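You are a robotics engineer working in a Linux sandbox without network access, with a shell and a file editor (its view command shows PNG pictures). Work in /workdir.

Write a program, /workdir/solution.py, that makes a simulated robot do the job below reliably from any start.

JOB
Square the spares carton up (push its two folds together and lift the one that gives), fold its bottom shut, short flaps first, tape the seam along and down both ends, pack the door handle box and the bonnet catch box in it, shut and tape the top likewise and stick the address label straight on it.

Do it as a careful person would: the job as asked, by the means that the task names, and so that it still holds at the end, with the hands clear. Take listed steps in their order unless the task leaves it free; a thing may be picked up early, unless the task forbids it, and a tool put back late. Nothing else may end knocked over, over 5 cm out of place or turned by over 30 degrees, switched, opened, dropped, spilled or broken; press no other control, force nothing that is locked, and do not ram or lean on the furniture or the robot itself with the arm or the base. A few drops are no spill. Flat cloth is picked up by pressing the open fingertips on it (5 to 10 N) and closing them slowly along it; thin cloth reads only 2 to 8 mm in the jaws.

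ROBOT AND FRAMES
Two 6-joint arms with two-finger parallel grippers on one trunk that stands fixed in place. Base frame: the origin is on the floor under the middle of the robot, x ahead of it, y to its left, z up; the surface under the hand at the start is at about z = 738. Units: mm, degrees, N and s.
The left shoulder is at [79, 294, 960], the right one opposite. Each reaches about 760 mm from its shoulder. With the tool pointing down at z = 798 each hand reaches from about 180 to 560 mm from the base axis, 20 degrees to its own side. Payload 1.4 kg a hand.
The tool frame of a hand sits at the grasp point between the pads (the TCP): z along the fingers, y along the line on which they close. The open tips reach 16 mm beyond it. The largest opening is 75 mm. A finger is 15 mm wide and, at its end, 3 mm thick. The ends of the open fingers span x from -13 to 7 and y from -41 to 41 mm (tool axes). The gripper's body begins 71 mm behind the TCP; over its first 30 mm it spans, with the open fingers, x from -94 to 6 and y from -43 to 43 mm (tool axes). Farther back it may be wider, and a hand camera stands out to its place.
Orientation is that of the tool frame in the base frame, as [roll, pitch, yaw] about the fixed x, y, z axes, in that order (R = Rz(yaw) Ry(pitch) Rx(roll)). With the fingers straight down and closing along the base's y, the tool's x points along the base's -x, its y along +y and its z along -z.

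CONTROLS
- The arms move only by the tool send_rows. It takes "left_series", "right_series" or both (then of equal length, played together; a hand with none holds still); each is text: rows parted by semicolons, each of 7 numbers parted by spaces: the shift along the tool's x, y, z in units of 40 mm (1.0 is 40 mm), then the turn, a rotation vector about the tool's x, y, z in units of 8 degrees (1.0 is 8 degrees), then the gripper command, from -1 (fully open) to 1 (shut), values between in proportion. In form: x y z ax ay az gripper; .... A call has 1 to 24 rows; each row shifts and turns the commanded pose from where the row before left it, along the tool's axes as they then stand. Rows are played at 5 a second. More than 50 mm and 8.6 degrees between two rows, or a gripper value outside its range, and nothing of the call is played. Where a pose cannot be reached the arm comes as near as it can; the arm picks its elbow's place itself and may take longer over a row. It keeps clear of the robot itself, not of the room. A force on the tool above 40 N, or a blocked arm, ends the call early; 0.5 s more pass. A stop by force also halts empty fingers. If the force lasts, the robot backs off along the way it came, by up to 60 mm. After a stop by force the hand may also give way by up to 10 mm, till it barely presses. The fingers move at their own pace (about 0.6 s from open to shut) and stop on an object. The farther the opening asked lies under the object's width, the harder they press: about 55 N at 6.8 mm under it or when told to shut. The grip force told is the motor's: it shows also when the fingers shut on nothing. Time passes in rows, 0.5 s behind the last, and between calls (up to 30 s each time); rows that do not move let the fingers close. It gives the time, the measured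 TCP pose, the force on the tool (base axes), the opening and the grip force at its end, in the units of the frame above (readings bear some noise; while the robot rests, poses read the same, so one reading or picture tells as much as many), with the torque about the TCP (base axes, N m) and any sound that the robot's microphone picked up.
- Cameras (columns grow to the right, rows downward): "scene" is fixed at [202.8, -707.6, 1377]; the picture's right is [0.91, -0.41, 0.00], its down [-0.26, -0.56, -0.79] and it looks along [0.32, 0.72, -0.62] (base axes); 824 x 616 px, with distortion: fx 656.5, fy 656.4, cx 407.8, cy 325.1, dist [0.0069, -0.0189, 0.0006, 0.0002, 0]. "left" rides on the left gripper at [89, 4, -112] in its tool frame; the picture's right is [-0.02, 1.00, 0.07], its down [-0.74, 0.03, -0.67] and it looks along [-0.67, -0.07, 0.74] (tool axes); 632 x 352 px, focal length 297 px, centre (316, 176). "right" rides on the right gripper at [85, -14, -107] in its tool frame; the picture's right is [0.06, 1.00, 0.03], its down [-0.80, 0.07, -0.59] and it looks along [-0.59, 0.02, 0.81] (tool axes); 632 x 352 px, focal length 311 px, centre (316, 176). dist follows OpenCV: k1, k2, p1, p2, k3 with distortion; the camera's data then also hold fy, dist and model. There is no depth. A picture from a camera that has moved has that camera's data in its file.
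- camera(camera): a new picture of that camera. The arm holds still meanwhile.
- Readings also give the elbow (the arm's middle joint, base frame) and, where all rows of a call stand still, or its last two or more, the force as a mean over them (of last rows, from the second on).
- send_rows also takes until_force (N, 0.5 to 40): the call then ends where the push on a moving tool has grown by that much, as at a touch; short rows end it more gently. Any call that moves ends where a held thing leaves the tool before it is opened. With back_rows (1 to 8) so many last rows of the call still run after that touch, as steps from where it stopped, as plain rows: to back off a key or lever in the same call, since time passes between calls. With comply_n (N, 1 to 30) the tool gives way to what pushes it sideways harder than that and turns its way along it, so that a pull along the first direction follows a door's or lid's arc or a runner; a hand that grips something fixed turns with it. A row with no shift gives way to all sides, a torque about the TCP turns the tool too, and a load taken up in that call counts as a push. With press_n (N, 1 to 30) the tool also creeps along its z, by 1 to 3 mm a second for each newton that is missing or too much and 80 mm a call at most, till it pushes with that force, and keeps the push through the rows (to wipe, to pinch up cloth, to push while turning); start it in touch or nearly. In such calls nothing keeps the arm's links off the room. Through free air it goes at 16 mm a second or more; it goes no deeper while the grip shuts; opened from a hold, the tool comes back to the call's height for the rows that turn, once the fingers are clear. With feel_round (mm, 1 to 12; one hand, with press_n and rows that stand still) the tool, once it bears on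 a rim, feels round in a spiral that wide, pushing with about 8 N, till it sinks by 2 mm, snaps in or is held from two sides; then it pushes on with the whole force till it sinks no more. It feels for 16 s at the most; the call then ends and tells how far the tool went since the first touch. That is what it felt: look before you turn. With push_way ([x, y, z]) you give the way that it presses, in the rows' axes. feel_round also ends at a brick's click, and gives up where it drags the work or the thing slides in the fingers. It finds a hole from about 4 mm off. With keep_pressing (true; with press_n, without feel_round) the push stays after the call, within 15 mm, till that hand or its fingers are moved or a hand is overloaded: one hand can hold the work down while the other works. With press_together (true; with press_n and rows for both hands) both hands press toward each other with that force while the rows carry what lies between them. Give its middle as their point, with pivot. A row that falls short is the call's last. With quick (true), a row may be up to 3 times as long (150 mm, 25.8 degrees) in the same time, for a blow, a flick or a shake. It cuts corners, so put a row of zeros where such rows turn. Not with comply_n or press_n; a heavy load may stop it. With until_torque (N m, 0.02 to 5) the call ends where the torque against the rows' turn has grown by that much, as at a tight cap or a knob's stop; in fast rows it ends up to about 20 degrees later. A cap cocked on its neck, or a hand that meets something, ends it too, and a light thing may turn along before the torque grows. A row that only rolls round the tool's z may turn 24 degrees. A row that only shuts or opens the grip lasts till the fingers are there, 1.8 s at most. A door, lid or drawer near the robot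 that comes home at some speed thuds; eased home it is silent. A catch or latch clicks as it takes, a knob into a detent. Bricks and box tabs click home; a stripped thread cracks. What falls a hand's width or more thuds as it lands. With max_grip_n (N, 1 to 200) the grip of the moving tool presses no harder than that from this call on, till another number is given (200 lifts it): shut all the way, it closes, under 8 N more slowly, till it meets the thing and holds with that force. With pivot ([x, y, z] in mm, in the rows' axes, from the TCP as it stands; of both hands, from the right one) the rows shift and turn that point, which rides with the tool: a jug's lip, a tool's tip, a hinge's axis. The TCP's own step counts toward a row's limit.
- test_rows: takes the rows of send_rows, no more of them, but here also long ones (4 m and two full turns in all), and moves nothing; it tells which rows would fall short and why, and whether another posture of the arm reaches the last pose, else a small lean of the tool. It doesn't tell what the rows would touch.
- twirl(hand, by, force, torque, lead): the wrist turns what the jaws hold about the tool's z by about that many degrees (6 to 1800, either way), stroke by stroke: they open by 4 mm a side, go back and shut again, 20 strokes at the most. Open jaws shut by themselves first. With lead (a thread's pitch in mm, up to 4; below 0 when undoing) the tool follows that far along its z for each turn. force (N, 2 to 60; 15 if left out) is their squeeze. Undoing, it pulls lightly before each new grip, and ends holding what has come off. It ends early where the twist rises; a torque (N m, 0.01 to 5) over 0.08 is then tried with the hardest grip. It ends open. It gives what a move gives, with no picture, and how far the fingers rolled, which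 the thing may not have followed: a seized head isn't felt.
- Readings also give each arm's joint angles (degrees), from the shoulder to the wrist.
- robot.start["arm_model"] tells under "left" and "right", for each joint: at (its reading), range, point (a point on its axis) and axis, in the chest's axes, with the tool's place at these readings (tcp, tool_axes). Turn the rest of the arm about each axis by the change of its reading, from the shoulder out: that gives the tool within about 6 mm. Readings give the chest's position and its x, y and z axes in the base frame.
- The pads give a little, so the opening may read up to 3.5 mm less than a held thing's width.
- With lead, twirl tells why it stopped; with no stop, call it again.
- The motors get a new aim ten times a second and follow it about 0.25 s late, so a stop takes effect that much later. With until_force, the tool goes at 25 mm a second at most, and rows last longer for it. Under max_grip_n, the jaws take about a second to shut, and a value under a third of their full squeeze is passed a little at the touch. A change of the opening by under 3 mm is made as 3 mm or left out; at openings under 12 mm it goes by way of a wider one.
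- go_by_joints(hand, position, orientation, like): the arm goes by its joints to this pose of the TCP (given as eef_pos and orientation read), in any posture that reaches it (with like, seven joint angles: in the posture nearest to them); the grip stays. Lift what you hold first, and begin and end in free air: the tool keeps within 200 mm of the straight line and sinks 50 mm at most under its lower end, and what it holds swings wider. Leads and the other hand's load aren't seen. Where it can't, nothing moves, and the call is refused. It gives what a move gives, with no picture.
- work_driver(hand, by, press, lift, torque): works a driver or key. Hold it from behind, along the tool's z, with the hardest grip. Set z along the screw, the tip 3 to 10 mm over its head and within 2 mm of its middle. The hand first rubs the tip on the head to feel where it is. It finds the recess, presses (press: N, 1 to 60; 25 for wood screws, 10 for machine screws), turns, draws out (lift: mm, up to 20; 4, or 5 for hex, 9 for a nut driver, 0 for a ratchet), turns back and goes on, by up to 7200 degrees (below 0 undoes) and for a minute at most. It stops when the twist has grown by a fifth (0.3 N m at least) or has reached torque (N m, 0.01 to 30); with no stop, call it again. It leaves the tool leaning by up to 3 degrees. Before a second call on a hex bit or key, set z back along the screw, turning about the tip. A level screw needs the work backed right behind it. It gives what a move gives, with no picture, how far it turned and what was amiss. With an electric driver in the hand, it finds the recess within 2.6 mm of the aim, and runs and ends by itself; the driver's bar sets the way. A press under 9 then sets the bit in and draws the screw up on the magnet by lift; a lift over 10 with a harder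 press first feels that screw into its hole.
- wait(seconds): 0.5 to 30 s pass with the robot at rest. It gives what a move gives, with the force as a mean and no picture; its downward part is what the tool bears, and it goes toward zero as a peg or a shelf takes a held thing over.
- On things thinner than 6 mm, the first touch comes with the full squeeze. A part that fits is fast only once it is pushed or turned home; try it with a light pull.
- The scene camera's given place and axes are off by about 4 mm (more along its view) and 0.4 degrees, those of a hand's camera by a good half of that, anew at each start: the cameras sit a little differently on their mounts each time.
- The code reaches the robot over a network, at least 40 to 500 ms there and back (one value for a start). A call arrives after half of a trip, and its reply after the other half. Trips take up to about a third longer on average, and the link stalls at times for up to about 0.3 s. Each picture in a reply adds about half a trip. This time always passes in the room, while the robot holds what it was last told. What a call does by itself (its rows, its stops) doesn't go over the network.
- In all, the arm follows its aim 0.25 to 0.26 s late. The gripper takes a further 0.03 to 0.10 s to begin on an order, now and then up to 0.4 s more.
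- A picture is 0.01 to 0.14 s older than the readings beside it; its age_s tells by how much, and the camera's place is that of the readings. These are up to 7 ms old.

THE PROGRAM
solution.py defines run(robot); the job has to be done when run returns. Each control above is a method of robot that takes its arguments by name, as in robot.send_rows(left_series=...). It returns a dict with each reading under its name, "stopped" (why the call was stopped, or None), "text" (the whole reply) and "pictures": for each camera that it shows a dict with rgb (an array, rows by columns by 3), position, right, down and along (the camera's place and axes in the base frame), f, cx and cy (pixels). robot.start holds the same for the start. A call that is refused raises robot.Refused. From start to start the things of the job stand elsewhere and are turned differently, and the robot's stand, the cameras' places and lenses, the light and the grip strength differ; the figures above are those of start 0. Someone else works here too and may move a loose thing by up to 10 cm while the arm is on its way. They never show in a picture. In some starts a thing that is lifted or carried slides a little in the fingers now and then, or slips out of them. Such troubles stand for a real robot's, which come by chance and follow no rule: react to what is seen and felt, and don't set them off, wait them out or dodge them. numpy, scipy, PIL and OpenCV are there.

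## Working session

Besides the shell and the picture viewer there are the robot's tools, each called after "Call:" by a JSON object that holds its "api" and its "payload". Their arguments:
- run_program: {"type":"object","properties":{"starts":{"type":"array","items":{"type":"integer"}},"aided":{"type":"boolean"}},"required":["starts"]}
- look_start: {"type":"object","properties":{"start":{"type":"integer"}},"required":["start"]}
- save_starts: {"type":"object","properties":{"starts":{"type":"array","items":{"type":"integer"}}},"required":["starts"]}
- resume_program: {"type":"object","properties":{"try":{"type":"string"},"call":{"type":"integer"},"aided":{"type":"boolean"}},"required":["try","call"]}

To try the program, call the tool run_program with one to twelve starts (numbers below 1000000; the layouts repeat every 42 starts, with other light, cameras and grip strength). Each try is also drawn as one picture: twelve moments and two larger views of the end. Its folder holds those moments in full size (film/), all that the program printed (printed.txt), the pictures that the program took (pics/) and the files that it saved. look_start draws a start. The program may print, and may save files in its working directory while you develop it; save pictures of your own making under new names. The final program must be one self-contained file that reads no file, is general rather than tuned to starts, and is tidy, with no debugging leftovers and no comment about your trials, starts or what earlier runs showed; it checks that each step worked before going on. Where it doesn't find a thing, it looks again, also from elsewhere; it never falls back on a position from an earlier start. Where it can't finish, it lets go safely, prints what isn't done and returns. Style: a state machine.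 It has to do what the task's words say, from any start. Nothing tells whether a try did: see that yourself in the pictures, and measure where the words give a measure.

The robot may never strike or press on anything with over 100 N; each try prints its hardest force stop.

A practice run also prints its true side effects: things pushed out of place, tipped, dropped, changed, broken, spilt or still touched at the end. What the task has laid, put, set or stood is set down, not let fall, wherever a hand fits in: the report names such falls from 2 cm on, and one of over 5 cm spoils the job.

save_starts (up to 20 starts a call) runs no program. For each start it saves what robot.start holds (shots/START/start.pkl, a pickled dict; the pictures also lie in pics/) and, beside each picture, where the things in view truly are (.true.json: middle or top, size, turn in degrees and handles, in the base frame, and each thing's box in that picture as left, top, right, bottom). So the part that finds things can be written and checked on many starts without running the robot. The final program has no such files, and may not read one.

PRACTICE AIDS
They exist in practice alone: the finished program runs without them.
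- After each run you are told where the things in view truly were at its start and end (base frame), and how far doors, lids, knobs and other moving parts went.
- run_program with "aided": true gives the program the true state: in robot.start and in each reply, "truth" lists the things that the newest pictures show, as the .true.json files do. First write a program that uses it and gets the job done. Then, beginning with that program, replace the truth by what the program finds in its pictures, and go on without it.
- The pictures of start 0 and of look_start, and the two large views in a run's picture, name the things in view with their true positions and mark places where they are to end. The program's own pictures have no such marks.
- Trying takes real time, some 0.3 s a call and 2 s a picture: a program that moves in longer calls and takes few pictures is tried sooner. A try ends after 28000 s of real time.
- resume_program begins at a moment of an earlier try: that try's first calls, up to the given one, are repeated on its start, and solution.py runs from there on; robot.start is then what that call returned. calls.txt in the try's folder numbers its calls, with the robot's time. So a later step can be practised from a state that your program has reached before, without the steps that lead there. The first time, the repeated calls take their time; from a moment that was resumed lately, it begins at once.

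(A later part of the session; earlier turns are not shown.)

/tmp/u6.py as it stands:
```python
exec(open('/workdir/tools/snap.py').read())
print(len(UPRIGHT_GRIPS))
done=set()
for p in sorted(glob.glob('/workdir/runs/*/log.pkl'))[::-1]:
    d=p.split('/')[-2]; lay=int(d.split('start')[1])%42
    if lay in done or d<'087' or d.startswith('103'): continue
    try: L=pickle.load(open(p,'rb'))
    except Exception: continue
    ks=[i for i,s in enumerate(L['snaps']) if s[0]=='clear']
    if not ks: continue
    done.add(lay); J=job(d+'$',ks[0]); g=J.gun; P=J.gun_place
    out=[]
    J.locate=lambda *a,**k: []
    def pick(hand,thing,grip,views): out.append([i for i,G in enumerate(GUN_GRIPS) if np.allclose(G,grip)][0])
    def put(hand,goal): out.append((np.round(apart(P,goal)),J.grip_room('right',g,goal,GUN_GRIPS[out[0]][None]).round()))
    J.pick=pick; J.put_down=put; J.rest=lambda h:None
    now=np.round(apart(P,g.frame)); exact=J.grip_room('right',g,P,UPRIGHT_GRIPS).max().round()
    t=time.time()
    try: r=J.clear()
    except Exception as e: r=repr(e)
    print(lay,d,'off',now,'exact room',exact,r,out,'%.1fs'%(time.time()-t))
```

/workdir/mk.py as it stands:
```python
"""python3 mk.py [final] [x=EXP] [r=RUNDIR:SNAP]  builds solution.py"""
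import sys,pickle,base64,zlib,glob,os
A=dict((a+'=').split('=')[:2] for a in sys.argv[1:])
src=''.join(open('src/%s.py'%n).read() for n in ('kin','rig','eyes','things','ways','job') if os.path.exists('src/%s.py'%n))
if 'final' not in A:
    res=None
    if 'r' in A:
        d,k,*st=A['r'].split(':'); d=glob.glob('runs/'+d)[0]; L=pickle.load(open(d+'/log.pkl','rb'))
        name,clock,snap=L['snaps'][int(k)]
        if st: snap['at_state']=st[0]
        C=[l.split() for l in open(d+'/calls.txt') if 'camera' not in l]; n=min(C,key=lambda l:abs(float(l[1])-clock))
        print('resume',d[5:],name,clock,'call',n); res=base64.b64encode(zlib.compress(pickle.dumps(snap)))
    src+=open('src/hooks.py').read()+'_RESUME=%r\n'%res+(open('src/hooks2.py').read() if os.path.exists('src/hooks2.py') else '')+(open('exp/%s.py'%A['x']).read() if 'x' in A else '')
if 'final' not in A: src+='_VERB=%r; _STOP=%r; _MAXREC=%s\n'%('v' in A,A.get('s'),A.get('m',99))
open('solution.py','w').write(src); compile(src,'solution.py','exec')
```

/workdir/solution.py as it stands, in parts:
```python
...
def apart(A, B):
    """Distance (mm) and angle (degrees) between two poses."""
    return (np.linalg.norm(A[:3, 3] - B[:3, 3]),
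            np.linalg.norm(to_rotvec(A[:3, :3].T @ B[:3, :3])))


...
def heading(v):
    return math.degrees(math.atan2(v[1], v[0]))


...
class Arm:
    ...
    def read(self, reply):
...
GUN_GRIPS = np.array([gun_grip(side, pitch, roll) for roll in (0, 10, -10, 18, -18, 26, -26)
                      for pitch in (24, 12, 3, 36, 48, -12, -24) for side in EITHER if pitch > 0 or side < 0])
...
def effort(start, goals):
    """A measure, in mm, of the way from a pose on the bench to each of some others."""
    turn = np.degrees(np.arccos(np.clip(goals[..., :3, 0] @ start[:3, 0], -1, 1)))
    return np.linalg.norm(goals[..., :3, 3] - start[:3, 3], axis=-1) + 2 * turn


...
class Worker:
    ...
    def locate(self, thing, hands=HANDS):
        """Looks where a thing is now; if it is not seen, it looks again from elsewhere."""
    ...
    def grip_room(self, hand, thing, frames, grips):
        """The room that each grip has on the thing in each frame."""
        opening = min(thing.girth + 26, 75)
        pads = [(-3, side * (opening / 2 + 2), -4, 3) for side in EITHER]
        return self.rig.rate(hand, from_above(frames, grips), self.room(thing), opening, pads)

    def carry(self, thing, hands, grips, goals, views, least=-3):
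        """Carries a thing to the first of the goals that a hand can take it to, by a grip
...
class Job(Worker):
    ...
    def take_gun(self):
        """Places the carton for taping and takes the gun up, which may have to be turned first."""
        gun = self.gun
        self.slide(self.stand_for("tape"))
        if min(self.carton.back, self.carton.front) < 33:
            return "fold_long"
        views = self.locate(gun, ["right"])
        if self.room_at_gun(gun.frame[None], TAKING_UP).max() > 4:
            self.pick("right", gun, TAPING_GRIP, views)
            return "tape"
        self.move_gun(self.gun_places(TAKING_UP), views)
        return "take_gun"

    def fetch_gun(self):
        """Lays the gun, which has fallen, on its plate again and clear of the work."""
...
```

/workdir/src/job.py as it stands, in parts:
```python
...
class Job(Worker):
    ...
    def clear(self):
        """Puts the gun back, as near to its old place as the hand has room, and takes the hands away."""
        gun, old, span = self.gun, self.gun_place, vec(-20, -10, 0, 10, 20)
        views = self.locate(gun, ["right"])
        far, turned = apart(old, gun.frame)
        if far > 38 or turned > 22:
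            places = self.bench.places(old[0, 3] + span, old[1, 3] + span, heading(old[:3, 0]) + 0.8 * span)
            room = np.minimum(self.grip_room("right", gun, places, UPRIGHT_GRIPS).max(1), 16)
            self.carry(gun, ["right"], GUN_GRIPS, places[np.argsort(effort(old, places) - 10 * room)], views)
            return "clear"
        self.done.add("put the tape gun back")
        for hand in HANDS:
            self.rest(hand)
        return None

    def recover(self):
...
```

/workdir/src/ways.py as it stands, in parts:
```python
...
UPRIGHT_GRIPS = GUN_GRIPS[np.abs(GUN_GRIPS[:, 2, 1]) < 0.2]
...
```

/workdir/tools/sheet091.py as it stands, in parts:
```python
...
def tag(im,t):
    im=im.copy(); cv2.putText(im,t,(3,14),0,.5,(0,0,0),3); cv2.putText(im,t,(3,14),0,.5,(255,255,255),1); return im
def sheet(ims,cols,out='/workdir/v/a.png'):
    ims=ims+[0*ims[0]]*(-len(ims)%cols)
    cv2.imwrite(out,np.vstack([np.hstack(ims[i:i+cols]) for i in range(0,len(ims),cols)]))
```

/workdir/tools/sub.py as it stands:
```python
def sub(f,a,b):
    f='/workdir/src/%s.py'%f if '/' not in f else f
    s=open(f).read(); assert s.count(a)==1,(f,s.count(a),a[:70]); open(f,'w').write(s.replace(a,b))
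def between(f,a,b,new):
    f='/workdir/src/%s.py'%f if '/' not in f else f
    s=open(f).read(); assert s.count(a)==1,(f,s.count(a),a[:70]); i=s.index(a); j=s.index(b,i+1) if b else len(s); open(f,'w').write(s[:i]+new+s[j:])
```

```bash
cd /workdir && python3 - <<'E'
exec(open('/workdir/tools/sub.py').read())
sub('job','''        views = self.locate(gun, ["right"])
        far, turned = apart(old, gun.frame)
        if far > 38 or turned > 22:
            places = self.bench.places(old[0, 3] + span, old[1, 3] + span, heading(old[:3, 0]) + 0.8 * span)
            room = np.minimum(self.grip_room("right", gun, places, UPRIGHT_GRIPS).max(1), 16)
            self.carry(gun, ["right"], GUN_GRIPS, places[np.argsort(effort(old, places) - 10 * room)], views)
            return "clear"
''','''        places = self.bench.places(old[0, 3] + span, old[1, 3] + span, heading(old[:3, 0]) + 0.8 * span)
        room = np.minimum(self.grip_room("right", gun, places, UPRIGHT_GRIPS).max(1), 16)
        places = places[np.argsort(effort(old, places) - 10 * room)]
        views = self.locate(gun, ["right"])
        far, turned = apart(places[0], gun.frame)
        if far > 20 or turned > 10:
            self.carry(gun, ["right"], GUN_GRIPS, places, views)
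            return "clear"
''')
E
python3 /tmp/u6.py | sort -n | awk '{print $1,$4,$5,$8,$9,$10,$11,$12,$13,$14}' | paste - - ; python3 mk.py final && python3 tools/lint.py; md5sum solution.py; diff solution.py final_104.py.txt; cp solution.py final_105.py.txt; rm -rf /tmp/src_105; cp -r src /tmp/src_105
cat tools/sheet091.py | head -40
```

```text
0 [82. 56.] 28.0 clear [0, (array([0., 0.]), array([28.]))] 0.5s	1 [133. 24.] 24.0 clear [24, (array([1., 0.]), array([19.]))] 0.5s
2 [79. 67.] 29.0 clear [0, (array([1., 0.]), array([28.]))] 0.4s	3 [123. 14.] 28.0 clear [0, (array([0., 0.]), array([28.]))] 0.8s
4 [45. 1.] 28.0 clear [0, (array([0., 0.]), array([28.]))] 0.6s	5 [67. 11.] 29.0 clear [0, (array([1., 0.]), array([28.]))] 0.6s
6 [39. 23.] 19.0 clear [28, (array([0., 0.]), array([11.]))] 0.2s	7 [185. 24.] 24.0 clear [6, (array([0., 0.]), array([10.]))] 0.2s
8 [99. 59.] 28.0 clear [0, (array([0., 0.]), array([28.]))] 0.5s	9 [94. 37.] 28.0 clear [0, (array([0., 0.]), array([28.]))] 0.5s
10 [3. 1.] 27.0 None [] 0.4s   	11 [83. 1.] 29.0 clear [0, (array([1., 0.]), array([28.]))] 0.7s
12 [5. 1.] 27.0 None [] 0.4s   	13 [18. 44.] 29.0 clear [0, (array([0., 0.]), array([28.]))] 0.4s
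14 [48. 49.] 27.0 clear [0, (array([1., 0.]), array([27.]))] 0.4s	15 [53. 12.] 28.0 clear [0, (array([0., 0.]), array([27.]))] 0.8s
16 [162. 25.] 28.0 clear [0, (array([0., 0.]), array([27.]))] 0.5s	17 [178. 38.] 28.0 clear [0, (array([0., 0.]), array([28.]))] 0.4s
18 [33. 22.] 28.0 clear [6, (array([0., 0.]), array([28.]))] 0.4s	19 [93. 27.] 28.0 clear [0, (array([0., 0.]), array([28.]))] 0.5s
20 [71. 12.] 28.0 clear [0, (array([0., 0.]), array([28.]))] 0.6s	21 [82. 0.] 8.0 clear [30, (array([0., 8.]), array([15.]))] 0.2s
22 [37. 25.] 27.0 clear [1, (array([0., 0.]), array([25.]))] 0.7s	23 [11. 49.] 29.0 clear [0, (array([1., 0.]), array([28.]))] 0.4s
29 [25. 51.] 28.0 clear [0, (array([0., 0.]), array([28.]))] 0.5s	33 [54. 31.] 28.0 clear [6, (array([0., 0.]), array([28.]))] 0.3s
34 [15. 16.] 13.0 clear [14, (array([10., 0.]), array([11.]))] 0.7s	36         
36 [16. 67.] 29.0 clear [6, (array([1., 0.]), array([28.]))] 0.3s	37 [53. 29.] 28.0 clear [2, (array([0., 0.]), array([11.]))] 0.6s
38 [93. 75.] 29.0 clear [0, (array([1., 0.]), array([28.]))] 0.4s	39 [122. 35.] 21.0 clear [16, (array([0., 0.]), array([21.]))] 0.6s
40 [114. 42.] 28.0 clear [0, (array([0., 0.]), array([17.]))] 0.3s	41 [74. 27.] -5.0 clear [16, (array([20., 16.]), array([18.]))] 0.8s
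once: []
unused in dragging_cost {'hand'}
unused in clamping_cost {'hand'}
lines>110: 22 prints: ['print(f"{state}: {trouble}")', 'print("Not done: " + "; ".join(undone) if undone else "The carton is packed, taped and labelled.")'] []
f380227aa2da314c4b63e5876b640446  solution.py
1771d1770
< UPRIGHT_GRIPS = GUN_GRIPS[np.abs(GUN_GRIPS[:, 2, 1]) < 0.2]
2968,2976c2967,2972
<         """Puts the gun back, as near to its old place as the hand has room, and takes the hands away."""
<         gun, old, span = self.gun, self.gun_place, vec(-20, -10, 0, 10, 20)
<         places = self.bench.places(old[0, 3] + span, old[1, 3] + span, heading(old[:3, 0]) + 0.8 * span)
<         room = np.minimum(self.grip_room("right", gun, places, UPRIGHT_GRIPS).max(1), 16)
<         places = places[np.argsort(effort(old, places) - 10 * room)]
<         views = self.locate(gun, ["right"])
<         far, turned = apart(places[0], gun.frame)
<         if far > 20 or turned > 10:
<             self.carry(gun, ["right"], GUN_GRIPS, places, views)
---
>         """Puts the gun back as it was found and takes the hands away."""
>         views = self.locate(self.gun, ["right"])
>         far, turned = apart(self.gun_place, self.gun.frame)
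>         if far > 30 or turned > 15:
>             places = [blend(self.gun_place, self.gun.frame, part) for part in (0, 0.1, 0.2)]
>             self.carry(self.gun, ["right"], GUN_GRIPS, places, views)
import sys,glob,cv2,numpy as np,re
def scenes(d): return sorted(glob.glob(d+'/pics/*_scene.png'),key=lambda p:int(re.findall(r'(\d+)_scene',p)[0]))
def tag(im,t):
    im=im.copy(); cv2.putText(im,t,(3,14),0,.5,(0,0,0),3); cv2.putText(im,t,(3,14),0,.5,(255,255,255),1); return im
def sheet(ims,cols,out='/workdir/v/a.png'):
    ims=ims+[0*ims[0]]*(-len(ims)%cols)
    cv2.imwrite(out,np.vstack([np.hstack(ims[i:i+cols]) for i in range(0,len(ims),cols)]))
```

```bash
cd /workdir && cat > tools/ends.py <<'E'
"""python3 tools/ends.py PATTERN...: the last left-hand picture of each run"""
exec(open('/workdir/tools/sheet091.py').read())
ims=[]
for pat in sys.argv[1:]:
    for d in sorted(glob.glob('/workdir/runs/'+pat)):
        f=sorted(glob.glob(d+'/pics/*_left.png'),key=lambda p:int(re.findall(r'(\d+)_left',p)[0]))[-1]
        ims.append(tag(cv2.imread(f)[:260,156:476],d.split('/')[-1]))
sheet(ims,5)
E
python3 tools/ends.py '098*' '101*' '104*'
```

```text
(no output)
```

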